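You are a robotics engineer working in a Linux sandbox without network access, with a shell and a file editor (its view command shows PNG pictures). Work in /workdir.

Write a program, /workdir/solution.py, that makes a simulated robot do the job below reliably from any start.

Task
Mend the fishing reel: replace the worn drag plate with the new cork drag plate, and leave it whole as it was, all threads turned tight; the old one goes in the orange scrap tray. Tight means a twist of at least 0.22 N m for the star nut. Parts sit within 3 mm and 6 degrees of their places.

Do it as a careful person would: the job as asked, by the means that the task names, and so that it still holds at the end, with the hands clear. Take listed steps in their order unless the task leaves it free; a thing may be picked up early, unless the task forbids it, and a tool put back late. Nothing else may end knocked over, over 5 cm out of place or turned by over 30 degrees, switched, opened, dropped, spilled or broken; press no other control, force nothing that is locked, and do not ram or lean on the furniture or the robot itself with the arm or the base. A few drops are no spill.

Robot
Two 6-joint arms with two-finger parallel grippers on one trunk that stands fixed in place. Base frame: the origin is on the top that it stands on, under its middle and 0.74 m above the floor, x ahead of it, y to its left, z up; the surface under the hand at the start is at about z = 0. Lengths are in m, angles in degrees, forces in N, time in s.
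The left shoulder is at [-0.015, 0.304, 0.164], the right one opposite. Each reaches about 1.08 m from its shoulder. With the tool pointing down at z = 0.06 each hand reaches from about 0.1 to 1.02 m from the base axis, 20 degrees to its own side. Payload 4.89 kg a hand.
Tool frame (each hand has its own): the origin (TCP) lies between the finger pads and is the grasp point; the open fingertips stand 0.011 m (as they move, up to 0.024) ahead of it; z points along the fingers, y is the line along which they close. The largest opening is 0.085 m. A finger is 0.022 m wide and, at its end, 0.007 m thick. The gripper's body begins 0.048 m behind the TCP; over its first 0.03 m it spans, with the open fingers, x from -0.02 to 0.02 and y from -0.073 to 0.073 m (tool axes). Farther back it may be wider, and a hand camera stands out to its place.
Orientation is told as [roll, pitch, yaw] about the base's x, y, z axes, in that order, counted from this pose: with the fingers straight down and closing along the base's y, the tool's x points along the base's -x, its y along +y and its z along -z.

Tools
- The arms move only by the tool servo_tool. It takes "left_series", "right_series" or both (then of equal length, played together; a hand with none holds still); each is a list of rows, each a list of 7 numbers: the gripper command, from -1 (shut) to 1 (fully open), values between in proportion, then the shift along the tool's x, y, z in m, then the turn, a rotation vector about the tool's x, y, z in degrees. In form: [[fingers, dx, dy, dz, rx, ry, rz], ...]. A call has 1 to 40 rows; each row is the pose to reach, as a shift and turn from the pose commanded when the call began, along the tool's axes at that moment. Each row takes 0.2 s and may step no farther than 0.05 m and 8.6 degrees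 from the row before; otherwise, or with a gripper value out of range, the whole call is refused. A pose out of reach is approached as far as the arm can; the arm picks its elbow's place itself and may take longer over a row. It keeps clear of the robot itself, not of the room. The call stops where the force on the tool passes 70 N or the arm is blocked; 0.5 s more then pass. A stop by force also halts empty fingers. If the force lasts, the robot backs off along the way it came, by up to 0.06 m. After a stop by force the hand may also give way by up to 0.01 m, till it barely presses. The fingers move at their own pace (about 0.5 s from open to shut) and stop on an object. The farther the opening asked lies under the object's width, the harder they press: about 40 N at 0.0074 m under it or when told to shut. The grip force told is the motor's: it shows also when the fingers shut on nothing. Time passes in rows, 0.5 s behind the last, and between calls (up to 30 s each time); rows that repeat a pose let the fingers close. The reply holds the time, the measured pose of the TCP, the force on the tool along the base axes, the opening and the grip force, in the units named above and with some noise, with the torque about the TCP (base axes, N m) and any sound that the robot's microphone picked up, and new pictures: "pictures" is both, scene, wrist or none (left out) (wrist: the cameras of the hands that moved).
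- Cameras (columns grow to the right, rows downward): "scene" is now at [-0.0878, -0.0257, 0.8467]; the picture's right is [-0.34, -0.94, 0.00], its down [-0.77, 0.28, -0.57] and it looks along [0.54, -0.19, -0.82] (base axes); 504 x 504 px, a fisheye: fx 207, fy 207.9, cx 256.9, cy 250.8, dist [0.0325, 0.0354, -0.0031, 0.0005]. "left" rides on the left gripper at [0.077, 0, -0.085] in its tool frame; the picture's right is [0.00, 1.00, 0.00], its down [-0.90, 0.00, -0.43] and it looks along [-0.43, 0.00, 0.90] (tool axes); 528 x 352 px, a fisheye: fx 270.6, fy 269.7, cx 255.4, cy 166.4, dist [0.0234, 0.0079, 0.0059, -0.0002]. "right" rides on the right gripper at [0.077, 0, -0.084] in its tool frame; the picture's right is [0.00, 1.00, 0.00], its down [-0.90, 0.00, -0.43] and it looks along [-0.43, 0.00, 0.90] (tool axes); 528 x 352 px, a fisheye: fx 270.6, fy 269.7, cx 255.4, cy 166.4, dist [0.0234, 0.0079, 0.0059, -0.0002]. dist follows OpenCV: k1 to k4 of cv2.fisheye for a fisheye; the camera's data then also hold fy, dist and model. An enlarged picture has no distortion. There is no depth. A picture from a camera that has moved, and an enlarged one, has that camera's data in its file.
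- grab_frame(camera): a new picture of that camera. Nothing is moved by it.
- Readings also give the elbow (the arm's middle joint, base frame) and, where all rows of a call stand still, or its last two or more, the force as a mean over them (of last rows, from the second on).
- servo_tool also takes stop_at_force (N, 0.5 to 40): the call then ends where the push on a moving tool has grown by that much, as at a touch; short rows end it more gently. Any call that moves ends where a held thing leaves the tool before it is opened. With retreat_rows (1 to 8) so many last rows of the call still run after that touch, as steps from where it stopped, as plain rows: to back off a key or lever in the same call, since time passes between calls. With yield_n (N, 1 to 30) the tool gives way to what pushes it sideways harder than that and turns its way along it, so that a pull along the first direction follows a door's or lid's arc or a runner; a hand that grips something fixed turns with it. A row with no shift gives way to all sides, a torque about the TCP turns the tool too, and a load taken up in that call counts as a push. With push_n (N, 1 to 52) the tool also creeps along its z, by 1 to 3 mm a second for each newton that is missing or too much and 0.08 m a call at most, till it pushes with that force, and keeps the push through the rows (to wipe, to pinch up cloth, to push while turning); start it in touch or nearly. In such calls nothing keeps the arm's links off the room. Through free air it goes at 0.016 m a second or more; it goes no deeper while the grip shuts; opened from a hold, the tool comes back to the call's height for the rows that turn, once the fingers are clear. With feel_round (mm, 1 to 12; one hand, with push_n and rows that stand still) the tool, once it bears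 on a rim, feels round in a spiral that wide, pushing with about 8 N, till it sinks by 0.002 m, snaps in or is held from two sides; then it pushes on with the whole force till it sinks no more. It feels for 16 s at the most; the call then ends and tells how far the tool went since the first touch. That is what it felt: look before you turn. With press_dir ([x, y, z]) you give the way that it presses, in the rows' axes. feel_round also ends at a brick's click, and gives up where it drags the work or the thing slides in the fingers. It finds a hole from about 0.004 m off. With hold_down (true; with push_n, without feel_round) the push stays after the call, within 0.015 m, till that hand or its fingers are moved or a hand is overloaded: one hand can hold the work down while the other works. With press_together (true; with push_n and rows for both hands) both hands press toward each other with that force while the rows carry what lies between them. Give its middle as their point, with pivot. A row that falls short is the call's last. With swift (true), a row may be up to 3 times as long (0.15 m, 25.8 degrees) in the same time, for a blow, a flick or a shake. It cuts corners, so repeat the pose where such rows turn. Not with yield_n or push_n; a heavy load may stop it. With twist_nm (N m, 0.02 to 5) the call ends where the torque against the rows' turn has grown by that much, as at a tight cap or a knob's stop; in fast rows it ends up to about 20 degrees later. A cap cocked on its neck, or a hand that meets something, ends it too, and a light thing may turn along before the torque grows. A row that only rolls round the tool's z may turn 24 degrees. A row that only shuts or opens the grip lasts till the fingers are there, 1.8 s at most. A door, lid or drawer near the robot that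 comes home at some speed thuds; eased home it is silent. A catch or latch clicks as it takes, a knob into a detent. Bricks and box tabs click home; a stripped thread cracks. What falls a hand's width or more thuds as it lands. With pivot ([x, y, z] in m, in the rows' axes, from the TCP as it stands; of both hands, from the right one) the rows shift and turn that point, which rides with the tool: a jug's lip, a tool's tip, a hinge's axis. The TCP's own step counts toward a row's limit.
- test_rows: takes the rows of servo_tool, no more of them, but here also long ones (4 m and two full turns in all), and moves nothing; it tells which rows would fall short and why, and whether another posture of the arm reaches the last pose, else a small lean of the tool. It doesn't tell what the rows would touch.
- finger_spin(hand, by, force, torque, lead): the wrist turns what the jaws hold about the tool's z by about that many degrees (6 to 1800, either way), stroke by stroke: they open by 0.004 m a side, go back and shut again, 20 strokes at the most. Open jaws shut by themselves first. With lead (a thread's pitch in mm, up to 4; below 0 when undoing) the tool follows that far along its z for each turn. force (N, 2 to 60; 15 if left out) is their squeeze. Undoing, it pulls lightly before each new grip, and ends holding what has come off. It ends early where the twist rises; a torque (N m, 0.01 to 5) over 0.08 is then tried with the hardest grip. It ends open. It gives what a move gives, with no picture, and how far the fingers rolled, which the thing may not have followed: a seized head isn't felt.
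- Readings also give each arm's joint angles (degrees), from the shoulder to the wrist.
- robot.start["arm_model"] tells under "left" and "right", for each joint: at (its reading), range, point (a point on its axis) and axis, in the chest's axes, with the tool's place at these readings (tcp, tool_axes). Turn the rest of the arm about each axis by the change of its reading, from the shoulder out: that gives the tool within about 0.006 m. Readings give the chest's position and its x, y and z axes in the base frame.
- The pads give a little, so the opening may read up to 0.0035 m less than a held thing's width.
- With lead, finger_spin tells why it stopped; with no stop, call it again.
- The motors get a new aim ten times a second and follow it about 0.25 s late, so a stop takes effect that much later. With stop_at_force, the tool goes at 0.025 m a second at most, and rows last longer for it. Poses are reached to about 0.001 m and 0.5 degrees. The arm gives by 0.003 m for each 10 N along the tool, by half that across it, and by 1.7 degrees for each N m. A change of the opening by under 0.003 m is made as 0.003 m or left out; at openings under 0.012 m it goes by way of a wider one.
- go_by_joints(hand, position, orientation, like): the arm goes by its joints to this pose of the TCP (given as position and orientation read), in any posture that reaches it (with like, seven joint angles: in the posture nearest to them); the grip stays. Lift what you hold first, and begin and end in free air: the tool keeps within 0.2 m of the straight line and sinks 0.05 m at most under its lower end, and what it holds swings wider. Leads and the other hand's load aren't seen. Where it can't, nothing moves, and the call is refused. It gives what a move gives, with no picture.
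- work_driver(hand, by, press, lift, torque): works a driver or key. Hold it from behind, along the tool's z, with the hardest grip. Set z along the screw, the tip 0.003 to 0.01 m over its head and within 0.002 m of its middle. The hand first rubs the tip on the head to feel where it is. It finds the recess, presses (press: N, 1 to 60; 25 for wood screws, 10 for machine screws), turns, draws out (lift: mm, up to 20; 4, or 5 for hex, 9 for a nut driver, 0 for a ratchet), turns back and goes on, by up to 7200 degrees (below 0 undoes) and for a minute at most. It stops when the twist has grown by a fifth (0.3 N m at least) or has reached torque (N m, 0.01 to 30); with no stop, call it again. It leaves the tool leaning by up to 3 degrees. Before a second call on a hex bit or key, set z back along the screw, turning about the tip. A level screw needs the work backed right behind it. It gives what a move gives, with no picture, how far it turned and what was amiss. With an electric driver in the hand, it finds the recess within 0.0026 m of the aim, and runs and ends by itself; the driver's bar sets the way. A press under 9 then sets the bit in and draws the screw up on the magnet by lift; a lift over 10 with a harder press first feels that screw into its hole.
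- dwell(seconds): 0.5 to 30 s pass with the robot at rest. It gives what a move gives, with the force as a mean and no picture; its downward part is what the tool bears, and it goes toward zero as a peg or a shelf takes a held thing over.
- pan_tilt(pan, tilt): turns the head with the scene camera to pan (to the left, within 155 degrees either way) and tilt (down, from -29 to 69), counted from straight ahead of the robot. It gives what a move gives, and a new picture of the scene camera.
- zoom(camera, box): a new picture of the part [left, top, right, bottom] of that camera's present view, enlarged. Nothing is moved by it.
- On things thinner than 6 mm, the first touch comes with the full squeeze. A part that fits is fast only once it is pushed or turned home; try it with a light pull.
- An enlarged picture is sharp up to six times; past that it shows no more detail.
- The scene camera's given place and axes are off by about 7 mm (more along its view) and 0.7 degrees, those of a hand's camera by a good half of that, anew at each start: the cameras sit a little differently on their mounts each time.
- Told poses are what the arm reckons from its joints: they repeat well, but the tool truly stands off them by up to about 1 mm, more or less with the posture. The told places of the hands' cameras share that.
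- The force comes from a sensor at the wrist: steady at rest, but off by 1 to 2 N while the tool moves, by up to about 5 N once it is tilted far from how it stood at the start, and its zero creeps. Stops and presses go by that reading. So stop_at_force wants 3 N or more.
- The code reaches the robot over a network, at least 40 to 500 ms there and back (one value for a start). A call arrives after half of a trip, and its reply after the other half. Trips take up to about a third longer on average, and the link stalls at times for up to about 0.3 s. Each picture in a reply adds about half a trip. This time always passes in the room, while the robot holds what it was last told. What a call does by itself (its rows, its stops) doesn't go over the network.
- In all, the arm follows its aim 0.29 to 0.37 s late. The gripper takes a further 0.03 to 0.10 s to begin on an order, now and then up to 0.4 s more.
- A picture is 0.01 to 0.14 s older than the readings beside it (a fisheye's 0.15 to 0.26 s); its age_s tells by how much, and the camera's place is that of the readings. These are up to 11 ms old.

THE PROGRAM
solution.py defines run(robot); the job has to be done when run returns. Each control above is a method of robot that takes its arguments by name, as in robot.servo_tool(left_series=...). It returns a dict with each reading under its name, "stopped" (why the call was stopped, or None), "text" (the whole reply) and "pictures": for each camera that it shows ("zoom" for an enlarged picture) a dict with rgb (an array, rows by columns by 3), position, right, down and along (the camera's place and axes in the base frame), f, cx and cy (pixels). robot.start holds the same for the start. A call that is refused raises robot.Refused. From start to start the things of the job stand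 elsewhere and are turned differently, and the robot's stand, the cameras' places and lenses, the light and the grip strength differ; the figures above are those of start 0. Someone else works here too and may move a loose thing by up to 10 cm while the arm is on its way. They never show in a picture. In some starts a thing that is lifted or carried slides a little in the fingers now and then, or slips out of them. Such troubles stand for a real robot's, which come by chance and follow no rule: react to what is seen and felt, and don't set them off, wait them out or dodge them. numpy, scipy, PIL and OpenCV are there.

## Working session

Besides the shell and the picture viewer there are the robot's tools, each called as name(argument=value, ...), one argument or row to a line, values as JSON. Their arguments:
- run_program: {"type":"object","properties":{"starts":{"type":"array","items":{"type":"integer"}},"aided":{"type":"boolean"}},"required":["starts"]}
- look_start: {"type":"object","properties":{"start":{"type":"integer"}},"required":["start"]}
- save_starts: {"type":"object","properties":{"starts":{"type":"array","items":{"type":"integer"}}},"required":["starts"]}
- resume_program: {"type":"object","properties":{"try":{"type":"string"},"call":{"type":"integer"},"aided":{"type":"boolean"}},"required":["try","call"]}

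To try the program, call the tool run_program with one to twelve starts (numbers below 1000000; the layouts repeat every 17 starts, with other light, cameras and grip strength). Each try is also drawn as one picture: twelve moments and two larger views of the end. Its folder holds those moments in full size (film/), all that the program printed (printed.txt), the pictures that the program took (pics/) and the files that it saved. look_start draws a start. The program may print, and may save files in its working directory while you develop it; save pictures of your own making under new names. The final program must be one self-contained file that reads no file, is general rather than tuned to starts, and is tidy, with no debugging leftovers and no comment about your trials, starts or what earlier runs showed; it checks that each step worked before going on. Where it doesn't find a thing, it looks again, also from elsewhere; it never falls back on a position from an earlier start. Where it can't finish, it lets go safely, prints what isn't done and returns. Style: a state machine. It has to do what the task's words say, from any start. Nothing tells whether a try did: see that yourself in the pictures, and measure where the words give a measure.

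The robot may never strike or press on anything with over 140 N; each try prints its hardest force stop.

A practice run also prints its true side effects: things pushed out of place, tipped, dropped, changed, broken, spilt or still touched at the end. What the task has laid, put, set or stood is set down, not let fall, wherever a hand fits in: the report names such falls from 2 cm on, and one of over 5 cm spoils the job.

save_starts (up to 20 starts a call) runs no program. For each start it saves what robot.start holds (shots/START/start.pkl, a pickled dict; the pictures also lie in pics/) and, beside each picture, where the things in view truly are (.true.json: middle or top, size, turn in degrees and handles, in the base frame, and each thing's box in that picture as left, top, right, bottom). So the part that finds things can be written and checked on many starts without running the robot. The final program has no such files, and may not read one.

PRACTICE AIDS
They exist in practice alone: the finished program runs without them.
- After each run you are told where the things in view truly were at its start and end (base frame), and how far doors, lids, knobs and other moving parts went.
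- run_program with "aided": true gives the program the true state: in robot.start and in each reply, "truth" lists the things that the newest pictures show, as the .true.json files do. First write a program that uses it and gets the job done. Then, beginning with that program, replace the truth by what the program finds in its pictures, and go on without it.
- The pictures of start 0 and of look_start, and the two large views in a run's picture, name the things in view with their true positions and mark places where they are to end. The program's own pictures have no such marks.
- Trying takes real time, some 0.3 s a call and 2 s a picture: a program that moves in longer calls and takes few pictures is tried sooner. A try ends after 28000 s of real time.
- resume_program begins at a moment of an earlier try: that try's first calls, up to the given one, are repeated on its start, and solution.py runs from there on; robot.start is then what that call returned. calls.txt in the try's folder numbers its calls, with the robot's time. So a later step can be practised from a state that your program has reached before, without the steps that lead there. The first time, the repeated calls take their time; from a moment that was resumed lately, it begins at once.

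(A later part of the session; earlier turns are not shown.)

```bash
cd /workdir && cat src/c_find.py src/c_match.py src/d_hand.py
```

```text
# ---------------------------------------------------------------- finding things on the table

BENCH = np.array([0.33, -0.25, 0.0])     # middle of the part of the table that is searched
BENCH_HALF, CELL = 0.5, 0.002


def blobs(mask, grid, least, most):
    """The middle and the points of each patch of the mask with an area between least and most, largest first."""
    _, labels, stats, _ = cv2.connectedComponentsWithStats(mask.astype(np.uint8))
    areas = stats[:, cv2.CC_STAT_AREA] * CELL ** 2
    patches = [grid[labels == k] for k in np.argsort(-areas) if k > 0 and least <= areas[k] <= most]
    return [(points.mean(0), points) for points in patches]


def colour_blobs(view, colour, z, least, most):
    grid = flat_grid(BENCH + z * Z, BENCH_HALF, CELL)
    mask = has_colour(view.colours(grid), colour).astype(np.uint8)
    return blobs(cv2.morphologyEx(mask, cv2.MORPH_CLOSE, np.ones((3, 3))), grid, least, most)


def match_dots(view, guess, reach):
    """The spool's pose near guess that best fits its black dots, and how dark they are there."""
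    places = flat_grid(guess + DOT_HEIGHT * Z, reach, 0.0015).reshape(-1, 3)
    angles = np.arange(0, 360, 5)

    def brightness(radius):
        return np.nan_to_num(view.colours(places[:, None] + radius * heading(angles)).max(-1))

    flange = np.percentile(brightness(0.0445), 30, axis=1)[:, None] + 1
    dark = np.mean([np.clip(1 - brightness(DOT_CIRCLE + d) / flange, 0, 1) for d in (-0.0045, 0, 0.0045)], axis=0)
    dots = (angles[:36, None] + DOT_ANGLES) // 5
    match = np.mean([dark[:, (dots + k) % 72] for k in (-1, 0, 1)], axis=(0, 3))
    match -= np.mean([dark[:, (dots + k) % 72] for k in (-4, 4)], axis=(0, 3))
    place, yaw = np.unravel_index(np.argmax(match), match.shape)
    return Pose(places[place] - DOT_HEIGHT * Z, float(angles[yaw])), float(match.max())


def find_reel(views):
    """The spool under a red star that shows in two views; pictures of it on the leaflet lie at other heights."""
    best, best_match = None, 0.25
    for view in views:
        for star, _ in colour_blobs(view, 'red', NUT.seat + NUT.height, 3e-4, 25e-4):
            fits = [match_dots(other, at_height(star, SPOOL.seat), 0.018) for other in views]
            fits.sort(key=lambda fit: -fit[1])
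            if fits[1][1] > best_match:
                best, best_match = fits[0][0], fits[1][1]
    return best


def find_tray(view):
    for _, points in colour_blobs(view, 'orange', TRAY_HEIGHT / 2, 0.006, 0.025):
        middle, size, angle = cv2.minAreaRect(points[:, :2].astype(np.float32))
        if np.all(abs(np.sort(size)[::-1] - 2 * TRAY_HALF - 0.006) < 0.018):
            return Pose(at_height(middle, 0), angle if size[0] > size[1] else angle + 90)
    return None


def find_leaflet(views):
    """The pose of the folded leaflet: its near face is paper up to its border and no farther."""
    along, up = np.linspace(-0.9, 0.9, 9), np.linspace(0.1, 0.9, 5)

    def border(inset):
        """Points of the face this far inside its border, as (along the ridge, across it, up)."""
        u, t = 1 - inset / LEAFLET_HALF[0], inset / LEAFLET_HEIGHT
        face = np.array([(a, b) for a in along for b in (t, 1 - t)] + [(a, b) for a in (-u, u) for b in up])
        return np.c_[face[:, 0] * LEAFLET_HALF[0], (face[:, 1] - 1) * LEAFLET_HALF[1], face[:, 1] * LEAFLET_HEIGHT]

    papers = [np.float32(has_colour(view.image, 'paper')) - has_colour(view.image, 'table') for view in views]
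    best, half, yaws = Pose(BENCH + 0.1 * X, -90.0), 0.36, np.arange(-90, 90, 6.0)
    for step in (0.02, 0.008, 0.003):
        places, fits = flat_grid(best.place, half, step).reshape(-1, 1, 3), []
        for yaw in best.yaw + yaws:
            axes = np.array([heading(yaw), heading(yaw + 90), Z])
            match = sum(np.nan_to_num(view.sample(paper, places + border(step) @ axes)
                                      - view.sample(paper, places + border(-step) @ axes)).mean(1)
                        for view, paper in zip(views, papers))
            fits.append((match.max(), Pose(places[np.argmax(match), 0], yaw)))
        match, best = max(fits, key=lambda fit: fit[0])
        half, yaws = 1.5 * step, np.linspace(-1, 1, 7) * 300 * step
    return best if match > 0.6 else None


def bare_table(views):
    """For each point of the bench, whether some view shows the bare table there."""
    grid = flat_grid(BENCH, BENCH_HALF, CELL)
    bare = np.any([has_colour(view.colours(grid), 'table') for view in views], axis=0).astype(np.uint8)
    return cv2.medianBlur(bare, 3)


def fit_mount(hand, shots, reel):
    """Fit the hand camera's mounting error and the reel's pose to the dots and the nut in (picture, stance) shots.

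    Leaves the error with the hand, and returns the reel's pose and the typical miss.
    """
    marks = []
    for shot in shots:
        view = hand.view(*shot)
        spool, _ = match_dots(view, at_height(reel.place, SPOOL.seat), 0.016)
        yaw = reel.yaw + wrap(spool.yaw - reel.yaw, 180)
        circles = [(DOT_RADIUS, DOT_CIRCLE, angle, SPOOL.seat + DOT_HEIGHT, 0.003) for angle in DOT_ANGLES]
        for radius, out, angle, z, reach in circles + [(NUT.rings[0][0], 0, 0, NUT.seat + NUT.height, 0.006)]:
            rings = [(radius, 0)] if out else [(radius, 0) for radius, _ in NUT.rings]
            middle, edges = fit_rings(view, rings, at_height(spool.place + out * heading(yaw + angle), z),
                                     [reach * X, reach * Y])
            if edges.min() > (0.5 if out else 0.25):
                marks.append((shot, out, angle, z, view.project(middle), view.pixel_size(middle)))
    if len(marks) < 10:
        return reel, np.inf

    def misses(values):
        hand.mount_error = values[:6]
        return np.concatenate([
            size * (hand.view(*shot).project(at_height(values[6:8], z) + out * heading(values[8] + angle)) - pixel)
            for shot, out, angle, z, pixel, size in marks] + [values[:3] / 20, values[3:6] / 35])

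    fit = least_squares(misses, [*hand.mount_error, *reel.place[:2], reel.yaw], loss='soft_l1', f_scale=0.0002,
                        x_scale=[0.001] * 3 + [0.01] * 3 + [0.001, 0.001, 1], gtol=None)
    return Pose(at_height(fit.x[6:8], 0), fit.x[8]), float(np.percentile(abs(misses(fit.x)), 75))


# ---------------------------------------------------------------- a part in any pose

def part_mask(rgb, part):
    return np.float32(has_colour(rgb, *part.colours) & ~has_colour(rgb, 'table'))


def shrunk(image, side):
    return cv2.resize(np.float32(image), (side, side), interpolation=cv2.INTER_AREA)


def edge_field(image, faint):
    """Edges as two channels: their strength, up to 1, times the cosine and sine of twice their angle."""
    dx, dy = (np.atleast_3d(cv2.Sobel(image, -1, *way, scale=1 / 8)) for way in ((1, 0), (0, 1)))
    strength = np.sqrt((dx ** 2 + dy ** 2).sum(-1)) + 1e-6
    return np.dstack([(dx ** 2 - dy ** 2).sum(-1), (2 * dx * dy).sum(-1)]) / (strength * (strength + faint))[..., None]


class Patch:
    """A square of a view, drawn on the plane that faces the camera at a point, for matching with a part's shape."""

    def __init__(self, view, part, middle, reach, step):
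        self.eye, self.part, self.middle, self.step = view.place, part, middle, step
        along = unit(middle - view.place)
        right = unit(np.cross(view.axes[1], along))
        self.axes = np.array([right, np.cross(along, right), along])
        self.size = int(1.25 * np.hypot(part.radius, part.height / 2) / step) + 3
        self.reach = int(1.8 * reach / step) + 2
        side = 2 * (self.size + self.reach) + 1
        ticks = (np.arange(3 * side) - (3 * side - 1) / 2) * step / 3
        rgb = view.colours(middle + ticks[None, :, None] * self.axes[0] + ticks[:, None, None] * self.axes[1])
        mask, shades = shrunk(part_mask(rgb, part), side), shrunk(np.log(rgb + 25), side)
        edges = cv2.GaussianBlur(np.nan_to_num(edge_field(shades, 0.07)), (0, 0), 0.7)
        self.features = np.dstack([edges, mask]).astype(np.float32)

    def pixels(self, points):
        """Where points show, in pixels from the middle."""
        local = (points - self.eye) @ self.axes.T
        return local[..., :2] / local[..., 2:] * np.linalg.norm(self.middle - self.eye) / self.step

    def drawing(self, pose):
        """The part's prisms in shades of their own, the nearer over the farther, and the outline that they fill."""
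        prisms, eye = np.array(self.part.shape), (self.eye - pose.place) @ pose.axes
        near = int(eye[2] > self.part.height / 2)
        layers = np.round(prisms[:, 0, 0, 2], 2) * (2 * near - 1)
        order = np.lexsort([prisms.mean((1, 2)) @ eye, layers])
        bore = drum(BORE, *[near * prisms[0, 1, 0, 2]] * 2)
        side = 2 * self.size + 1
        image = np.zeros((2 * side, 2 * side), np.uint8)
        outlines = np.int32(8 * (2 * self.pixels(pose.points(np.array([*prisms[order], bore]))) + side - 0.5))
        for k, corners in enumerate(outlines):
            cv2.fillConvexPoly(image, cv2.convexHull(corners.reshape(-1, 2)), 60 + 40 * (k % 2), shift=3)
            cv2.fillConvexPoly(image, corners[near], 150 + 45 * (k % 3), shift=3)
        return shrunk(image, side), shrunk(image > 0, side)

    def match(self, pose):
        """How well the part shows in this pose, for each shift of it in the patch."""
        shades, body = self.drawing(pose)
        edges = edge_field(shades, 8) * np.where(cv2.erode(body, None) < 0.99, 1, 0.4)[..., None]
        rim = cv2.dilate(body, None, iterations=max(self.size // 7, 1)) - body
        template = np.dstack([edges / np.linalg.norm(edges, axis=-1).sum(), (body / body.sum() - rim / rim.sum()) / 2])
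        return cv2.matchTemplate(self.features, template.astype(np.float32), cv2.TM_CCORR)


def match_part(views, part, middle, reach, step, turns):
    """For each (yaw, tilt, fall), the best match of the part with its middle near that point; the best first."""
    patches = [Patch(view, part, middle, reach, step) for view in views]
    ticks = np.arange(-round(reach / step), round(reach / step) + 1) * step
    shifts = np.stack(np.meshgrid(ticks, ticks, ticks), -1).reshape(-1, 3)
    cells = [np.ravel_multi_index(np.int32(patch.pixels(middle + shifts) + patch.reach + 0.5).T[::-1],
                                  (2 * patch.reach + 1,) * 2, mode='clip') for patch in patches]
    corners, fits = np.reshape(part.shape, (-1, 3)), []
    for turn in turns:
        pose = Pose(middle - part.height / 2 * Pose(middle, *turn).axes[:, 2], *turn)
        score = sum(patch.match(pose).take(cell) for patch, cell in zip(patches, cells)) / len(patches)
        score[shifts[:, 2] < -pose.points(corners)[:, 2].min() - step] = -1
        best = np.argmax(score)
        fits.append((float(score[best]), replace(pose, place=pose.place + shifts[best])))
    return sorted(fits, key=lambda fit: -fit[0])


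def nearby_turns(part, pose, angle):
    """The pose's (yaw, tilt, fall), and those of the poses that differ from it by this angle about its own axes."""
    for change in product((0, -angle, angle), (0, -angle, angle), (0, -angle, angle) if part.period else (0,)):
        axes = pose.axes @ turned(*change)
        tilt, fall = np.degrees(np.arccos(np.clip(axes[2, 2], -1, 1))), bearing(axes[:, 2])
        yield bearing((Pose(Z, 0, tilt, fall).axes.T @ axes)[:, 0]), tilt, fall


def dotted_underside(views, pose):
    """Whether black dots show where the plain underside of a spool in this pose would be."""
    def facing(view):
        return unit(pose.place - view.place) @ pose.axes[:, 2]

    view = max(views, key=facing)
    shades = np.nan_to_num(view.colours(pose.points(DOT_CIRCLE * heading(np.arange(0, 360, 5.0)))[None])).max(-1)
    return facing(view) > 0.5 and np.mean(shades < 0.4 * np.percentile(shades, 75)) > 0.15


def locate(views, part, middle, reach):
    """The best match of the part near a point, however it may lie, and its pose then."""
    turns = [(yaw, tilt, fall) for tilt in range(0, 181 if part is SPOOL else 91, 15)
             for fall in np.linspace(0, 360, int(24 * np.sin(np.radians(tilt))) + 1, endpoint=False)
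             for yaw in range(0, part.period or 1, 60 if part is SPOOL else 20)]
    step, rough, fits = part.radius / 10, [], []
    for _, pose in match_part(views, part, middle, reach, step, turns):
        if len(rough) < 4 and all(pose.axes[:, 2] @ other.axes[:, 2] < 0.93
                                  or np.linalg.norm(pose.place - other.place) > part.radius / 2 for other in rough):
            rough.append(pose)
    if part is SPOOL:
        rough.append(rough[0].overturned(DOT_HEIGHT))
    for pose in rough:
        turns = [(yaw, pose.tilt, pose.fall) for yaw in range(0, part.period or 1, 10)]
        _, pose = match_part(views, part, pose.points(part.height / 2 * Z), 2 * step, step, turns)[0]
        for angle, fineness in ((10, 16), (10, 16), (6, 24), (6, 24), (3, 32), (2, 32)):
            score, pose = match_part(views, part, pose.points(part.height / 2 * Z), 5 * part.radius / fineness,
                                     part.radius / fineness, nearby_turns(part, pose, angle))[0]
        fits.append((0 if part is SPOOL and dotted_underside(views, pose) else score, pose))
    return max(fits, key=lambda fit: fit[0])


def highest_rest(points, reel):
    """How high the middle of a loose part can lie at these points: on the reel, or else on the table."""
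    return np.where(np.linalg.norm((points - reel.place)[..., :2], axis=-1) < 0.1, 0.14, 0.065)


def likely_places(views, part, near, reel):
    """The middles of patches of about the part's colour and size on which the views agree, the likeliest first."""
    cell = 0.004
    distance = np.linalg.norm(flat_grid(np.zeros(3), 1.5 * part.radius + 2 * cell, cell), axis=-1)
    inside, outside = distance < part.radius, abs(distance - 1.25 * part.radius - cell) < 0.25 * part.radius + cell / 2
    kernel = np.float32(inside / inside.sum() - outside / outside.sum())
    masks = [cv2.blur(part_mask(view.image, part), (3, 3)) for view in views]
    grids = np.array([flat_grid(BENCH + z * Z, BENCH_HALF, cell) for z in np.arange(part.face[1] / 2, 0.125, 0.01)])
    match = np.array([np.median([cv2.filter2D(np.nan_to_num(view.sample(mask, grid)), -1, kernel)
                                 for view, mask in zip(views, masks)], axis=0) for grid in grids])
    match = (match - 0.3 * grids[..., 2]) * (grids[..., 2] < highest_rest(grids, reel))
    places = []
    while len(places) < 30 and match.max() > 0.08:
        peak = np.unravel_index(np.argmax(match), match.shape)
        places.append((match[peak] - 1.5 * span(grids[peak], near), grids[peak]))
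        match[:, np.linalg.norm((grids[0] - grids[peak])[..., :2], axis=-1) < part.radius + 0.015] = 0
    return [place for _, place in sorted(places, key=lambda pair: -pair[0])]


# ---------------------------------------------------------------- the hand

class Slipped(Exception):
    """The part is not in the fingers, or not where it should be."""


class Bumped(Exception):
    """A move through what seemed to be free air was stopped."""


class Stuck(Exception):
    """The job cannot go on."""


class Hand:
    """One arm with its gripper and camera."""

    def __init__(self, robot, side):
        self.robot, self.side, self.reply, self.fingers = robot, side, robot.start, 1.0
        self.base = at_height(robot.start['arm_model'][side]['point'][0], 0)
        camera, stance = View(robot.start['pictures'][side]), self.stance
        self.lens = camera.lens
        self.mount_place = (camera.place - stance.place) @ stance.axes
        self.mount_axes = Rotation.from_matrix(camera.axes @ stance.axes).as_matrix()
        self.mount_error = np.zeros(6)
        self.aim = stance       # the pose last commanded; rows count from it

    def reading(self, name):
        return np.array(self.reply[f'{self.side}_{name}'])

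    @property
    def stance(self):
        roll, lean, yaw = self.reading('orientation')
        joints = self.reading('joint angles')
        wound = joints[0] - joints[6]
        return Stance(self.reading('position'), wound + wrap(yaw - wound), lean, roll)

    @property
    def opening(self):
        return float(self.reading('grip_width'))

    @property
    def winding(self):
        return float(self.reading('joint angles')[6])

    def arm_bearing(self, point):
        """The shoulder's angle with the wrist over this point: the yaw in the middle of the wrist's range."""
        return bearing(point - self.base) - np.degrees(np.arcsin(min(0.134 / span(point, self.base), 1)))

    def balls(self, stance, opening):
        """Balls (x, y, z, radius) that cover the fingers, the gripper's body, the camera and the wrist's joints."""
        tip, pad = fingertip(opening), opening / 2
        half = [(x, pad + 0.004, tip - back, 0.004) for x in (-0.0075, 0.0075) for back in (0.004, 0.012, 0.022)]
        half += [(0, pad + 0.012, tip - 0.038, 0.014), (0, max(pad + 0.016, 0.045), -0.042, 0.018),
                 (0, 0.03, -0.068, 0.022), (0.075, 0.02, -0.098, 0.026)]
        balls = np.array(half + [(x, -y, z, radius) for x, y, z, radius in half]
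                         + [(0, 0, -0.068, 0.02), (0, 0, -0.11, 0.043), (0, 0, -0.16, 0.046), (0, 0, -WRIST, 0.065)])
        balls[:, :3] = stance.place + balls[:, :3] @ stance.axes.T
        across = heading(self.arm_bearing(balls[-1, :3]) + 90)
        joint = balls[-1, :3] + 0.1 * unit(np.cross(across, stance.axes[:, 2]))
        return np.array([*balls, (*joint, 0.065), (*(joint - 0.127 * across), 0.065)])

    # seeing

    def view(self, picture, stance):
        axes = self.mount_axes @ stance.axes.T
        place = stance.place + stance.axes @ self.mount_place + self.mount_error[:3] @ axes
        return View(picture, place, Rotation.from_rotvec(self.mount_error[3:]).as_matrix() @ axes)

    def look(self):
        return self.view(self.robot.grab_frame(camera=self.side)['pictures'][self.side], self.stance)

    def look_at(self, point, radius):
        box = self.view(self.lens, self.stance).box(point, radius)
        return self.view(self.robot.zoom(camera=self.side, box=box)['pictures']['zoom'], self.stance)

    # moving

    def series(self, path):
        """The rows for a path of stances, with turns that count on past half a circle."""
        aim, rows, last = self.aim, [], np.zeros(3)
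        for stance in path:
            turn = Rotation.from_matrix(aim.axes.T @ stance.axes).as_rotvec(degrees=True)
            other_way = turn * (1 - 360 / max(np.linalg.norm(turn), 1e-9))
            last = min(turn, other_way, key=lambda option: np.linalg.norm(option - last))
            rows.append([self.fingers, *map(float, (stance.place - aim.place) @ aim.axes), *map(float, last)])
        return {f'{self.side}_series': rows}

    def play(self, path, **options):
        """Follow the path and tell whether something stopped the tool."""
        self.reply = self.robot.servo_tool(**self.series(path), pictures='none', **options)
        stopped, now, aim = self.reply['stopped'] or '', self.stance, path[-1]
        if 'now the measured one' in stopped or 'feel_round' in options:
            aim = now
        elif 'push_n' in options:
            aim = aim.at(now.place[2])
        elif stopped:
            way = unit(aim.place - self.aim.place)
            aim = aim.moved(way * (way @ (now.place - aim.place)))
        self.aim = aim if aim.near(now, 0.004, 2) else now
        if 'left the tool' in stopped:
            raise Slipped
        return bool(stopped)

    def path(self, start, *stances, step=0.035):
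        """Steps from stance to stance that swing round the arm's base instead of cutting close to it."""
        def polar(s):
            return np.array([span(s.place, self.base), bearing(s.place - self.base), s.place[2], s.yaw, s.lean, s.roll])

        steps = []
        for a, b in zip(map(polar, (start, *stances)), map(polar, stances)):
            change = b - a
            length = np.linalg.norm([change[0], np.radians(change[1]) * max(a[0], b[0]), change[2]])
            count = int(max(length / step, abs(change[3:]).sum() / 8) + 0.99)
            for radius, angle, z, *turn in np.linspace(a, b, count + 1)[1:]:
                steps.append(Stance(self.base + radius * heading(angle) + z * Z, *turn))
        return steps

    def reaches(self, *stances):
        """Whether the arm can follow these stances, with some leeway at the last two."""
        path = self.path(self.aim, *stances[:-1]) + [stances[-2]]
        thinned = path[::-(len(path) // 32 + 1)][::-1]
        around = [stance.moved(0.009 * way) for stance in stances[-2:] for way in (X, Y, -X, -Y)]
        return 'every row is in reach' in self.robot.test_rows(**self.series(thinned + around))['text']

    def go(self, *stances):
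        path = self.path(self.aim, *stances) + [stances[-1]]
        for first in range(0, len(path), 40):
            if self.play(path[first:first + 40]):
                raise Bumped

    def settle(self, stance):
        """Go to a stance close by, by its absolute pose; rows count on from the last, and contacts make them drift."""
        try:
            self.reply = self.robot.go_by_joints(
                hand=self.side, position=stance.place.tolist(), like=self.reading('joint angles').tolist(),
                orientation=[float(angle) for angle in (stance.roll, stance.lean, wrap(stance.yaw))])
        except self.robot.Refused:
            return self.go(stance)
        self.aim = self.stance if self.reply['stopped'] else stance
        if self.reply['stopped']:
            raise Slipped if 'left the tool' in self.reply['stopped'] else Bumped

    def probe(self, shift, force):
        """Move straight and slowly by this vector; tell whether a touch of that force ended the move."""
        shares = np.linspace(0, 1, min(int(np.linalg.norm(shift) / 0.004), 38) + 2)[1:]
        return self.play([self.aim.moved(share * shift) for share in (*shares, 1)], stop_at_force=force)

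    def feel_for_hole(self):
        """Press down lightly and search in a spiral until the held part sinks."""
        self.play([self.aim] * 2, push_n=8, feel_round=4, press_dir=[float(x) for x in -Z @ self.aim.axes])

    def spin(self, angle, step=22.0, pitch=PITCH, **options):
        """Turn the upright tool, clockwise from above for a positive angle, following a thread of this pitch."""
        aim = self.aim
        return self.play([replace(aim, place=aim.place - pitch * turn / 360 * Z, yaw=aim.yaw - turn)
                          for turn in np.linspace(0, angle, int(abs(angle) / step) + 2)[1:]], **options)

    def rest(self):
        self.reply = self.robot.dwell(seconds=0.5)

    def set_fingers(self, opening):
        fingers = float(np.clip(2 * opening / 0.085 - 1, -1, 1))
        if fingers != self.fingers:
            self.fingers = fingers
            self.play([self.aim])
```

```bash
cd /workdir && cat src/e_room.py src/f_cell.py
```

```text
# ---------------------------------------------------------------- keeping clear

MARGIN = 0.012          # gap kept to everything on the way


def block(middle, yaw, half_length, half_width, top):
    """An upright solid: (x, y, yaw, half length, half width, rounding, bottom, top)."""
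    return middle[0], middle[1], yaw, half_length, half_width, 0, 0, top


def column(middle, radius, top, bottom=0):
    return middle[0], middle[1], 0, 0, 0, radius, bottom, top


def part_solids(part, pose):
    solids = []
    for corners in pose.points(np.array(part.shape)).reshape(len(part.shape), -1, 3):
        middle = corners.mean(0)
        radius = np.linalg.norm((corners - middle)[:, :2], axis=1).max()
        solids.append(column(middle, radius, corners[:, 2].max(), corners[:, 2].min()))
    return solids


def reel_solids(reel):
    """The back plate, and under and beside it the wooden block, the reel's foot and the brackets."""
    side = heading(reel.yaw + 90)
    return [column(reel.place, 0.056, 0.032, 0.024),
            block(reel.place + 0.027 * side, reel.yaw, 0.042, 0.073, 0.023),
            block(reel.place + 0.065 * side, reel.yaw, 0.036, 0.015, 0.052),
            block(reel.place + 0.06 * side, reel.yaw, 0.065, 0.015, 0.012)]


def tray_solids(tray):
    """The four walls."""
    length, width = TRAY_HALF - 0.002
    return [block(tray.place + out * heading(tray.yaw + turn), tray.yaw + turn, 0.003, half, TRAY_HEIGHT)
            for turn, out, half in zip((0, 90, 180, 270), (length, width) * 2, (width, length) * 2)]


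def leaflet_solids(leaflet):
    """The tent as a flight of steps."""
    return [block(leaflet.place, leaflet.yaw, LEAFLET_HALF[0] + 0.01, LEAFLET_HALF[1] * (1 - k / 14) + 0.004,
                  LEAFLET_HEIGHT * (k + 1) / 14) for k in range(14)]


def spacing(balls, solids):
    """For each ball (x, y, z, radius) and each solid, how far the ball's middle lies beside, above and below it."""
    x, y, yaw, half_length, half_width, rounding, bottom, top = np.array(solids).T
    dx, dy, z = balls[:, :1] - x, balls[:, 1:2] - y, balls[:, 2:3]
    cos, sin = np.cos(np.radians(yaw)), np.sin(np.radians(yaw))
    beyond = np.maximum([abs(dx * cos + dy * sin) - half_length, abs(dy * cos - dx * sin) - half_width], 0)
    return np.maximum(np.hypot(*beyond) - rounding, 0), z - top, bottom - z


def clearance(balls, solids):
    """The smallest gap between any of the balls and any of the solids."""
    aside, above, below = spacing(balls, solids)
    return float((np.hypot(aside, np.maximum(np.maximum(above, below), 0)) - balls[:, 3:]).min())


def rise_needed(balls, solids):
    """How far the balls have to go up to pass over the solids by MARGIN."""
    aside, above, _ = spacing(balls, solids)
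    reach = balls[:, 3:] + MARGIN
    return float(np.max(np.sqrt(np.maximum(reach ** 2 - aside ** 2, 0)) - above, where=aside < reach, initial=0))


def lowest(balls):
    return float((balls[:, 2] - balls[:, 3]).min())


def arch(heights):
    """The indices of the heights on which a string, drawn tight over them from the first to the last, would lie."""
    corners = [0]
    while (last := corners[-1]) < len(heights) - 1:
        slopes = (heights[last + 1:] - heights[last]) / np.arange(1, len(heights) - last)
        corners.append(len(heights) - 1 - int(np.argmax(slopes[::-1])))
    return corners


# ---------------------------------------------------------------- holding a part

@dataclass(frozen=True)
class Hold:
    """How a part sits in the fingers: its place in the tool's frame, and how the tool is turned in the part's."""
    part: Part
    offset: np.ndarray
    yaw: float
    lean: float
    roll: float = 0.0

    @property
    def axes(self):
        return Stance(Z, self.yaw, self.lean, self.roll).axes

    def place(self, stance):
        return stance.place + stance.axes @ self.offset

    def upright(self, place, yaw):
        """The stance, with the tool at this yaw, in which the part stands level at that place."""
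        stance = Stance(place, yaw, self.lean, self.roll)
        return stance.moved(-stance.axes @ self.offset)

    def at(self, pose):
        """The stance in which the part has this pose."""
        axes = pose.axes @ self.axes
        x, y, z = axes[2]
        lean, roll = bearing((np.hypot(y, z), x)), bearing((-z, y))
        return Stance(pose.place - axes @ self.offset, bearing(-axes[:, 0]), lean, roll)

    def overturned(self):
        """The same hold, with the part's other face counted as its top."""
        return replace(self, offset=self.offset + self.part.height * Z @ self.axes, lean=self.lean + 180)

    def balls(self, stance):
        """Points over the part's two faces."""
        part = self.part
        own = np.concatenate([drum(share * part.radius, 0, part.height)[:, ::2] for share in (0.3, 0.65, 1)], axis=1)
        in_tool = self.offset + own.reshape(-1, 3) @ self.axes
        return np.c_[stance.place + in_tool @ stance.axes.T, np.zeros(len(in_tool))]


def plan_hold(part, yaw, lean):
    """A hold across the part: with the pads' lowest corner just clear of what it lies on, or else round its middle."""
    axes = Stance(Z, yaw, lean).axes
    if lean > 50:
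        return Hold(part, (fingertip(part.width) - 0.006) * Z - part.height / 2 * Z @ axes, yaw, lean)
    off_middle = min(lean / 5000, 0.008)
    above = part.tips + (0.011 - abs(off_middle)) * np.sin(np.radians(abs(lean)))
    return Hold(part, fingertip(part.width) * Z - off_middle * X - above * Z @ axes, yaw, lean)


def plan_holds(part, leans, yaws=None):
    return [plan_hold(part, yaw, lean) for lean, yaw in product(leans, yaws or range(0, 360, part.period or 15))]


def rim_hold(yaw, roll):
    """A hold on the spool's two faces, from its rim. With a roll past 90 the spool swings into line as it is lifted."""
    depth = 0.012
    between = (SPOOL.radius - depth) * heading(yaw - np.copysign(90, roll)) + DOT_HEIGHT / 2 * Z
    return Hold(SPOOL, (fingertip(DOT_HEIGHT) - depth) * Z - between @ Stance(Z, yaw, 0, roll).axes, yaw, 0, roll)


def rescue_holds(part):
    """All the holds by which a part that lies awkwardly may be taken."""
    leans, steep_leans = (-15, 0, 15, 25, 35, 50), (65, 80, 90, 105)
    if part is not SPOOL:
        return plan_holds(part, leans + steep_leans, range(0, 360, 30 if part is NUT else 15))
    between_knobs = [yaw for yaw in range(0, 360, 15) if abs(part.turn(yaw)) <= 45]
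    rim_holds = [rim_hold(yaw, roll) for yaw, roll in product(between_knobs, (90, -90, 125, -125))]
    return plan_holds(part, leans, between_knobs) + rim_holds


# ---------------------------------------------------------------- the work place: what is where, and safe moves in it

WRIST_RANGE = 165
REAR = -0.03            # behind this x the robot's own post would bar the hand's way back
OUTLOOKS = (Stance(np.array([0.36, -0.36, 0.33]), 0, 25), Stance(np.array([0.27, -0.2, 0.33]), 45, 20),
            Stance(np.array([0.4, -0.15, 0.36]), -40, 25), Stance(np.array([0.2, -0.15, 0.33]), 110, 20),
            Stance(np.array([0.45, -0.45, 0.33]), -90, 20))


class Cell:
    """What the robot knows of the table, and the moves and looks that rest on it."""

    def __init__(self, robot):
        self.robot = robot
        self.hand = Hand(robot, 'right')
        self.reel = self.tray = self.leaflet = self.bare = None
        self.stack = [WORN, SPOOL, COLLAR, NUT]     # on the spindle, lowest first
        self.lying = {}                             # the pose of each loose part that has been seen
        self.hold = None
        self.clutter = 0.015                        # height up to which unknown things may stand on the table
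        self.failed_grips = []                      # stances in which a fallen part could not be taken

    def seat(self, part):
        return Pose(at_height(self.reel.place, part.seat), self.reel.yaw)

    def held_place(self):
        return self.hold.place(self.hand.stance)

    def parts(self, without=None):
        poses = {part: self.seat(part) for part in self.stack} | self.lying
        return [(part, pose) for part, pose in poses.items() if part is not without]

    def fixtures(self):
        """The camera's post, the arm's base, the leaflet and the reel's frame."""
        return [column((0, 0), 0.05, 0.1), column(self.hand.base, 0.08, 0.1),
                *leaflet_solids(self.leaflet), *reel_solids(self.reel)]

    def solids(self, without=None):
        return [*self.fixtures(), *tray_solids(self.tray), column(self.reel.place, 0.004, SPINDLE_TOP),
                *(solid for part, pose in self.parts(without) for solid in part_solids(part, pose))]

    def out_of_bounds(self, balls):
        """How far the balls reach past the leaflet, toward the wall behind it."""
        depths = (balls[:, :3] - self.leaflet.place) @ heading(self.reel.yaw + 90) + balls[:, 3]
        return max(depths.max() - 0.04, 0)

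    def in_tray(self, place, margin=0.0):
        offset = place - self.tray.place
        return bool(np.all(abs(heading(self.tray.yaw + np.array([0, 90])) @ offset) < TRAY_HALF - margin))

    def free_spots(self, part):
        """Places on the bare table, in front of the arm, with room for the part and the fingers; nearest first."""
        room = cv2.distanceTransform(self.bare, cv2.DIST_L2, 5)[::5, ::5] * CELL
        need = max(part.radius + 0.02, part.width / 2 + 0.035)
        spots = flat_grid(BENCH, BENCH_HALF, CELL)[::5, ::5][room > need]
        aside = spacing(spots, self.solids())[0].min(1)
        spots = [spot for spot in spots[aside > need] if 0.28 < span(spot, self.hand.base) < 0.7
                 and bearing(spot - self.hand.base) < 75 and not self.in_tray(spot)]
        return sorted(spots, key=lambda spot: span(spot, self.reel.place))

    # moving

    def balls(self, stance):
        """Balls that cover the hand and what it holds."""
        held = [self.hold.balls(stance)] if self.hold else []
        return np.concatenate([self.hand.balls(stance, self.hand.opening), *held])

    def routes(self, goal):
        """Series of stances that lead to the goal in an arch over what stands in between."""
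        hand, start = self.hand, self.hand.aim
        solids = self.solids() + [column(BENCH, 2, self.clutter)]
        middle = Stance((start.place + goal.place) / 2, (start.yaw + goal.yaw) / 2, (start.lean + goal.lean) / 2)
        outward = middle.moved(0.12 * heading(bearing(middle.place - hand.base)))
        for detour in ([], [outward], [outward.at(0.33)]):
            steps = [start, *hand.path(start, *detour, goal, step=0.012)]
            bodies = [self.balls(step) for step in steps]
            if max(map(self.out_of_bounds, bodies)) > self.out_of_bounds(bodies[0]) + 0.005:
                continue
            rises = np.array([rise_needed(balls, solids) for balls in bodies])
            corners = arch(rises)
            rises = np.interp(range(len(steps)), corners, rises[corners])
            corners = sorted({*corners, len(hand.path(start, *detour, step=0.012))})
            route = [steps[k].moved(rises[k] * Z) for k in corners] + [goal]
            if max(stance.place[2] for stance in route) < 0.42:
                yield route

    def travel(self, stances, above=0.0, behind=0.0, wound=None, toward=None):
        """Go to above or behind the best of these stances: upright, clear of things, the wrist wound about so far.

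        The part that the hand goes toward is not in its way. Returns the stance's index, or None if none will do.
        """
        hand, solids, ranked = self.hand, self.solids(without=toward), []
        wound = hand.winding if wound is None else wound
        for index, stance in enumerate(stances):
            wrist = stance.place - WRIST * stance.axes[:, 2]
            winding = wrap(hand.arm_bearing(wrist) - stance.yaw)
            stance = replace(stance, yaw=hand.arm_bearing(wrist) - winding)
            back = above * Z - behind * stance.axes[:, 2]
            balls = np.concatenate([hand.balls(stance.moved(share * back), hand.opening) for share in (0, 0.5, 1)])
            in_range = abs(winding) <= WRIST_RANGE and span(wrist, hand.base) > 0.245 and stance.place[0] > REAR
            in_room = lowest(balls * (1, 1, 1, 1.15)) > -0.002 and not self.out_of_bounds(balls)
            if in_range and in_room and (gap := clearance(balls, solids)) > -0.002:
                awkwardness = (abs(stance.lean) + 2 * abs(stance.roll)) / 15 + abs(winding - wound) / 150
                crowding = 150 * max(0.015 - gap, 0) + 3 * (gap < 0.003)
                ranked.append((awkwardness + crowding, index, stance, back))
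        for _, index, stance, back in sorted(ranked)[:30]:
            for route in self.routes(stance.moved(back)):
                if hand.reaches(*route, stance):
                    hand.go(*route)
                    return index
        return None

    # looking

    def face(self, point, distance, way=Z):
        """Bring the camera to that distance from the point, this way from it; False if it can't get there."""
        stances = []
        for yaw, lean in product(range(0, 360, 30), (0, 20, 45)):
            camera = self.hand.view(self.hand.lens, Stance(np.zeros(3), yaw, lean))
            right, down, along = camera.axes @ -way
            if abs(right) < 0.6 * along and -0.35 < down / along < 0.12:
                stances.append(Stance(point + distance * way - camera.place, yaw, lean))
        return self.travel(stances) is not None

    def viewpoints(self, point, distance):
        """Visit up to three places, well apart, from which the camera has a free sight of the point."""
        def openness(way):
            sight = point + np.linspace(0.015, distance, 20)[:, None] * way
            return min(clearance(np.c_[sight, np.zeros(20)], solids), 0.012)

        solids, used = self.solids(), []
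        ways = [Z, *(unit(Z + slope * way) for slope in (0.57, 1) for way in heading(np.arange(0, 360, 45.0)))]
        for way in sorted(ways, key=openness, reverse=True):
            if len(used) < 3 and all(way @ other < 0.88 for other in used) and self.face(point, distance, way):
                used.append(way)
                yield way

    def see(self, part, guess, freedoms):
        reach = max(np.linalg.norm(freedom * (1, 1, 0.5)) for freedom in freedoms)
        view = self.hand.look_at(guess + part.face[1] * Z, part.radius + reach + 0.004)
        return see_part(view, part, guess, freedoms)

    def see_lying(self, part, place):
        """The part's pose if it lies flat near that place on the table or in the tray."""
        return self.see(part, at_height(place, TRAY_FLOOR * self.in_tray(place)), [0.012 * X, 0.012 * Y])

    def see_on_spindle(self, part):
        """The part's pose if it is on the spindle, at its seat or a little above."""
        return self.see(part, self.seat(part).place + 0.004 * Z, [0.007 * Z, 0.0006 * X, 0.0006 * Y])

    def feel_hold(self):
        if self.hand.opening < self.hold.part.width / 2:
            raise Slipped

    def check_hold(self):
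        """Measure how far the part has slid down or up in the fingers; tell whether it shows there, lying level."""
        self.feel_hold()
        hold, part, stance = self.hold, self.hold.part, self.hand.stance
        pose = self.see(part, hold.place(stance), [0.01 * Z, 0.0007 * stance.axes[:, 1]])
        if pose is not None:
            turn = part.turn(stance.yaw - pose.yaw - hold.yaw)
            self.hold = replace(hold, offset=(pose.place - stance.place) @ stance.axes, yaw=hold.yaw + turn)
        return pose is not None

    def examine(self, part, point):
        """Look closely at a point from several sides: how well the part shows near it, and its pose."""
        views = [self.hand.look_at(point, part.radius + 0.035) for _ in self.viewpoints(point, 0.18 + part.radius)]
        return locate(views, part, point, 0.03) if len(views) > 1 else (0, None)

    def ruled_out(self, part, place):
        """Whether the part's middle can't be there, a look-alike lies there or grips there keep failing."""
        point = np.array([[*place, 0]])
        return (place[2] > highest_rest(place, self.reel) or place[0] < REAR or self.out_of_bounds(point)
                or clearance(point, self.fixtures()) <= 0
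                or any('brass' in part.colours and other.colours[-1] == 'brass'
                       and np.linalg.norm(place - pose.place) < other.radius for other, pose in self.parts())
                or sum(np.linalg.norm(place - grip.place) < part.radius + 0.015 for grip in self.failed_grips) > 2)

    def candidates(self, views, part, near):
        return [place for place in likely_places(views, part, near, self.reel) if not self.ruled_out(part, place)]

    def search(self, part, near):
        """Look round for a loose part, first about the point near; its pose, or None.

        The longer the search lasts, the poorer a match will do, as the part may be half hidden.
        """
        around = [self.hand.base + radius * heading(angle) for radius in (0.28, 0.58) for angle in (-20, 20, 55, 90)]
        tried, best, enough = [], (0, None), part.match
        for middle in [at_height(near, 0), *sorted(around, key=lambda point: span(point, near))]:
            views = [self.hand.look() for _ in self.viewpoints(middle, 0.3)]
            places = self.candidates(views, part, near) if len(views) > 1 else []
            fresh = [place for place in places if all(span(place, other) > 0.025 for other in tried)]
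            for place in fresh[:2]:
                tried.append(place)
                score, pose = self.examine(part, place)
                if score > best[0] and not self.ruled_out(part, pose.points(part.face[1] / 2 * Z)):
                    best = score, pose
                if best[0] > enough:
                    return best[1]
            enough = max(0.92 * enough, 0.65 * part.match)
            if best[0] > enough:
                return best[1]
        return None

    def measure_tray(self):
        for _ in self.viewpoints(self.tray.place, 0.3):
            if tray := find_tray(self.hand.look()):
                self.tray = tray
                return
```

```bash
cd /workdir && sed -n 1,300p src/g_job.py
```

```text
# ---------------------------------------------------------------- the job

MENDED = [CORK, SPOOL, COLLAR, NUT]
ALL_YAWS = np.arange(0, 360, 15.0)
OVER_SPINDLE = SPINDLE_TOP + MARGIN + 0.001
HOVER = 0.03            # how far short of a grip or a set-down the hand stops to look
SPARE = 0.018           # how much wider than a part the fingers open
LOW_NUT = THREAD_START - 0.004      # a nut below this height is on its thread, or upside down
TOUCH = 4.0             # N
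TIGHT = 0.36            # N m


class Job(Cell):
    """The state machine. Each state does one step, checks it and returns the state that follows."""

    def __init__(self, robot):
        super().__init__(robot)
        self.part = NUT             # the part being dealt with
        self.threaded = True        # the nut is on its thread
        self.tight = False          # and has been tightened on the mended reel
        self.nut_inverted = False   # its thread only takes with the right face up
        self.speckle = 0.0          # how plainly the new plate has shown its cork face
        self.askew = False          # the top part of the stack has to be put on afresh
        self.scrapped = False
        self.setbacks = 0

    def run(self):
        state = self.survey
        try:
            while state:
                try:
                    state = state()
                except Slipped:
                    self.setback(f'the {self.part.name} keeps getting lost')
                    state = self.recover
                except Bumped:
                    self.setback('the hand keeps being stopped', weight=12)
                    state = self.back_off
        except (Stuck, self.robot.Refused) as trouble:
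            self.give_up(trouble)

    def setback(self, why, weight=1):
        self.setbacks += weight
        if self.setbacks > 40:
            raise Stuck(why)

    def arrive(self, stances, **options):
        index = self.travel(stances, **options)
        if index is None:
            raise Stuck(f'there is no clear way to handle the {self.part.name}')
        return index

    def rise(self):
        self.hand.go(self.hand.aim.moved(HOVER * Z))

    # getting to know the table

    def survey(self):
        hand, left = self.hand, Hand(self.robot, 'left')
        left.go(left.aim.at(0.45), replace(left.aim, place=np.array([0.37, 0.09, 0.55])))
        self.robot.pan_tilt(pan=-20, tilt=58)
        views = [View(self.robot.zoom(camera='scene', box=[150, 135, 365, 350])['pictures']['zoom'])]
        for outlook in OUTLOOKS:
            hand.go(hand.aim.at(max(hand.aim.place[2], outlook.place[2])), outlook)
            views.append(hand.look())
            if len(views) < 3:
                continue
            reel, self.leaflet = find_reel(views), find_leaflet(views)
            self.tray = next(filter(None, map(find_tray, views[::-1])), None)
            if reel and self.leaflet and self.tray:
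                foot_behind = heading(reel.yaw + 90) @ (self.leaflet.place - reel.place) > 0
                self.reel = Pose(reel.place, reel.yaw + (0 if foot_behind else 180))
                self.bare = bare_table(views)
                places = self.candidates(views[1:], CORK, reel.place)[:4]
                if cork := next(filter(None, (self.see_lying(CORK, place) for place in places)), None):
                    self.lying[CORK] = cork
                return self.calibrate
        raise Stuck('the reel, the tray and the leaflet were not all found')

    def calibrate(self):
        """Find the spindle's axis and the camera's true place on the hand by looking at the spool from all round."""
        hand, shots = self.hand, []
        middle = hand.arm_bearing(self.reel.place)
        for turn, z, lean in ((0, 0.21, 0), (-120, 0.145, 0), (0, 0.15, 20), (120, 0.145, 0)):
            if self.travel([Stance(at_height(self.reel.place, z), middle + turn, lean)]) is not None:
                hand.rest()
                shots.append((hand.look_at(self.seat(SPOOL).place + DOT_HEIGHT * Z, 0.064).lens, hand.stance))
        for _ in range(2):
            self.reel, misfit = fit_mount(hand, shots, self.reel)
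        if misfit > 0.0004:
            self.setback('the spool could not be measured')
            return self.survey
        return self.decide

    def decide(self):
        if self.askew or WORN in self.stack:
            self.part = self.stack[-1]
            return self.unscrew if self.threaded else self.take_off
        if not self.scrapped:
            self.part = WORN
            return self.fetch
        if self.stack != MENDED:
            self.part = MENDED[len(self.stack)]
            return self.fetch
        self.part = NUT
        return self.finish if self.tight else self.screw

    # taking hold

    def release(self, spare=SPARE):
        self.hold = None
        self.hand.set_fingers(self.part.width + spare)

    def approach(self, poses, holds, **options):
        """Stop short of the best of these holds on the part, in one of these poses; that hold and pose, or None."""
        def worth_trying(hold, pose):
            stance = hold.at(pose)
            return (-42 < stance.lean < 57 and abs(stance.roll) < (70 if hold.roll else 30)
                    and not any(stance.near(failed, 0.015, 25) for failed in self.failed_grips))

        choices = [choice for choice in product(holds, poses) if worth_trying(*choice)]
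        index = self.travel([hold.at(pose) for hold, pose in choices], behind=HOVER, toward=self.part, **options)
        return None if index is None else choices[index]

    def grip(self, hold, pose):
        """Come in on the part along the fingers and shut them; tell whether they hold it."""
        hand, stance = self.hand, hold.at(pose)
        stance = replace(stance, yaw=hand.aim.yaw + wrap(stance.yaw - hand.aim.yaw))
        along = stance.axes[:, 2]
        hand.settle(stance.moved(along * (along @ (hand.aim.place - stance.place))))
        hand.probe(stance.place - hand.aim.place, 2 * TOUCH)
        if along @ (stance.place - hand.stance.place) < 0.003 and self.shut(hold, pose.place):
            return True
        self.let_go(f'the {self.part.name} could not be gripped')
        return False

    def pick_up(self, hold, pose):
        """Grip a loose part and draw it back the way the fingers came, or up the spindle; tell whether it came."""
        if not self.grip(hold, pose):
            return False
        if self.draw_off() if span(pose.place, self.reel.place) < 0.01 else self.withdraw():
            del self.lying[self.part]
            return True
        self.let_go(f'the {self.part.name} is caught')
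        return False

    def withdraw(self):
        return not self.hand.probe(-HOVER * self.hand.aim.axes[:, 2], 3 * TOUCH)

    def let_go(self, why):
        """Open the fingers and draw them back from something that has not worked."""
        self.release()
        self.withdraw()
        self.setback(why)

    def shut(self, hold, place):
        self.hand.set_fingers(0)
        if hold.roll:
            self.hold = rim_hold(hold.yaw, np.copysign(90, hold.roll))
            return self.hand.opening > DOT_HEIGHT - 0.004
        now = self.hand.stance
        self.hold = replace(hold, offset=(place - now.place) @ now.axes * (1, 0, 1))
        return abs(self.hand.opening - self.part.width) < 0.004

    def grip_on_spindle(self, wound=None):
        part = self.part
        self.release()
        pose = self.seat(part)
        for _ in range(2):
            choice = self.approach([pose], plan_holds(part, [25 if part in (WORN, CORK) else 0]), wound=wound)
            if choice is None:
                raise Stuck(f'there is no clear way to the {part.name}')
            seen = self.see_on_spindle(part)
            if seen is None:
                raise Slipped
            turn = part.turn(seen.yaw - pose.yaw)
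            height = seen.place[2] if seen.place[2] > part.seat + 0.003 else part.seat
            pose = Pose(at_height(pose.place, height), pose.yaw + turn)
            if abs(turn) < 5:
                break
        return self.grip(choice[0], pose)

    # the star nut

    def regrip_nut(self, z, sense):
        """Let go of the nut, wind the wrist back by whole arms against the sense of turning, and grip it again."""
        hand, hold, place = self.hand, plan_hold(NUT, 0, 0), at_height(self.reel.place, z)
        self.release()
        hand.spin(-sense * 60 * ((sense * hand.winding + WRIST_RANGE + 3) // 60), pitch=0)
        hand.settle(hold.upright(place, hand.aim.yaw))
        if not self.shut(hold, place):
            raise Slipped

    def turn_nut(self, sense, **options):
        """One stroke to the end of the wrist's range; tell how far the nut rose and whether a twist ended it."""
        hand, yaw = self.hand, self.hand.stance.yaw
        stopped = hand.spin(sense * WRIST_RANGE - hand.winding, **options)
        return (hand.stance.yaw - yaw) / 360 * PITCH, stopped

    def unscrew(self):
        if not self.grip_on_spindle(wound=WRIST_RANGE):
            return self.decide
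        z = self.held_place()[2]
        for _ in range(14):
            z = min(z + self.turn_nut(-1, twist_nm=1.5)[0], THREAD_START + 0.001)
            if z > THREAD_START - 0.002 and not self.hand.probe(0.004 * Z, TOUCH):
                self.threaded = False
                return self.lift_off
            self.regrip_nut(z, -1)
        raise Stuck('the star nut does not come off')

    def start_thread(self):
        """Turn the nut under a light push until it holds against a light pull; its height then, or None."""
        hand = self.hand
        for _ in range(3):
            z = self.held_place()[2]
            rise, _ = self.turn_nut(1, step=12, twist_nm=0.15, push_n=TOUCH)
            self.nut_inverted = self.held_place()[2] < LOW_NUT
            if hand.probe(0.004 * Z, TOUCH):
                self.threaded, self.nut_inverted = True, False
                return (z if z < LOW_NUT else THREAD_START) + rise
            if self.nut_inverted:
                break
            hand.probe(-0.006 * Z, TOUCH)
            self.regrip_nut(THREAD_START, 1)
        return None

    def screw(self):
        if not self.hold and not self.grip_on_spindle(wound=-WRIST_RANGE):
            return self.decide
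        z, snags = self.held_place()[2] if self.threaded else self.start_thread(), 0
        if z is None:
            self.setback('the thread of the star nut does not take')
            return self.lift_off
        while snags < 4:
            self.regrip_nut(max(z, NUT.seat), 1)
            rise, stopped = self.turn_nut(1, step=12, twist_nm=0.15)
            z += rise
            if stopped and z < NUT.seat + 0.0015 and self.tighten():
                self.tight = True
                self.release()
                self.rise()
                return self.finish
            snags += stopped and rise > -0.0002 or z < NUT.seat - 0.002
        self.askew = True
        self.let_go('the star nut does not run down its thread')
        return self.decide

    def tighten(self):
        """Turn on in small steps until the twist is well past what is asked; tell whether it got there."""
        hand, twists = self.hand, [0, 0]
        for step in range(14):
            if hand.winding > WRIST_RANGE + 3:
                self.regrip_nut(NUT.seat, 1)
            hand.spin(4)
            twists.append(hand.reading('ft_torque')[2])
            if np.median(twists[-3:]) >= TIGHT:
                return True
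            if step >= 5 and max(twists[-3:]) < 0.1:
                break
        return False

    # off the spindle

    def take_off(self):
        if self.part is WORN:
            self.measure_tray()
        return self.lift_off if self.grip_on_spindle() else self.decide

    def draw_off(self):
        """Lift the held part clear of the spindle; tell whether it came."""
        for force in [TOUCH] if self.part is NUT else [3 * TOUCH] * 4:
            caught = self.hand.probe((OVER_SPINDLE - self.held_place()[2]) * Z, force)
            self.feel_hold()
            if not caught:
                return True
        return False

    def lift_off(self):
        if not self.draw_off():
            self.threaded = self.part is NUT
            self.let_go(f'the {self.part.name} does not come off the spindle')
            return self.decide
        self.check_hold()
        if self.held_place()[2] < OVER_SPINDLE - 0.003:
            self.draw_off()
        self.stack.pop()
        self.askew = False
        return self.scrap if self.part is WORN else self.park

    def set_down(self, spot):
        """Lower the part onto the spot and let go; False if there is no way.

        Where the tool can't lean so far as to bring the part level, it leans enough for it to tip onto its underside.
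        """
        hand, hold, stances = self.hand, self.hold, []
        eased = replace(hold, lean=min(hold.lean, max(50, hold.lean - 65)), roll=0.6 * hold.roll)
        for yaw in ALL_YAWS:
            stance = eased.upright(spot, yaw)
            stances.append(stance.moved((spot[2] - lowest(self.balls(stance))) * Z))
```

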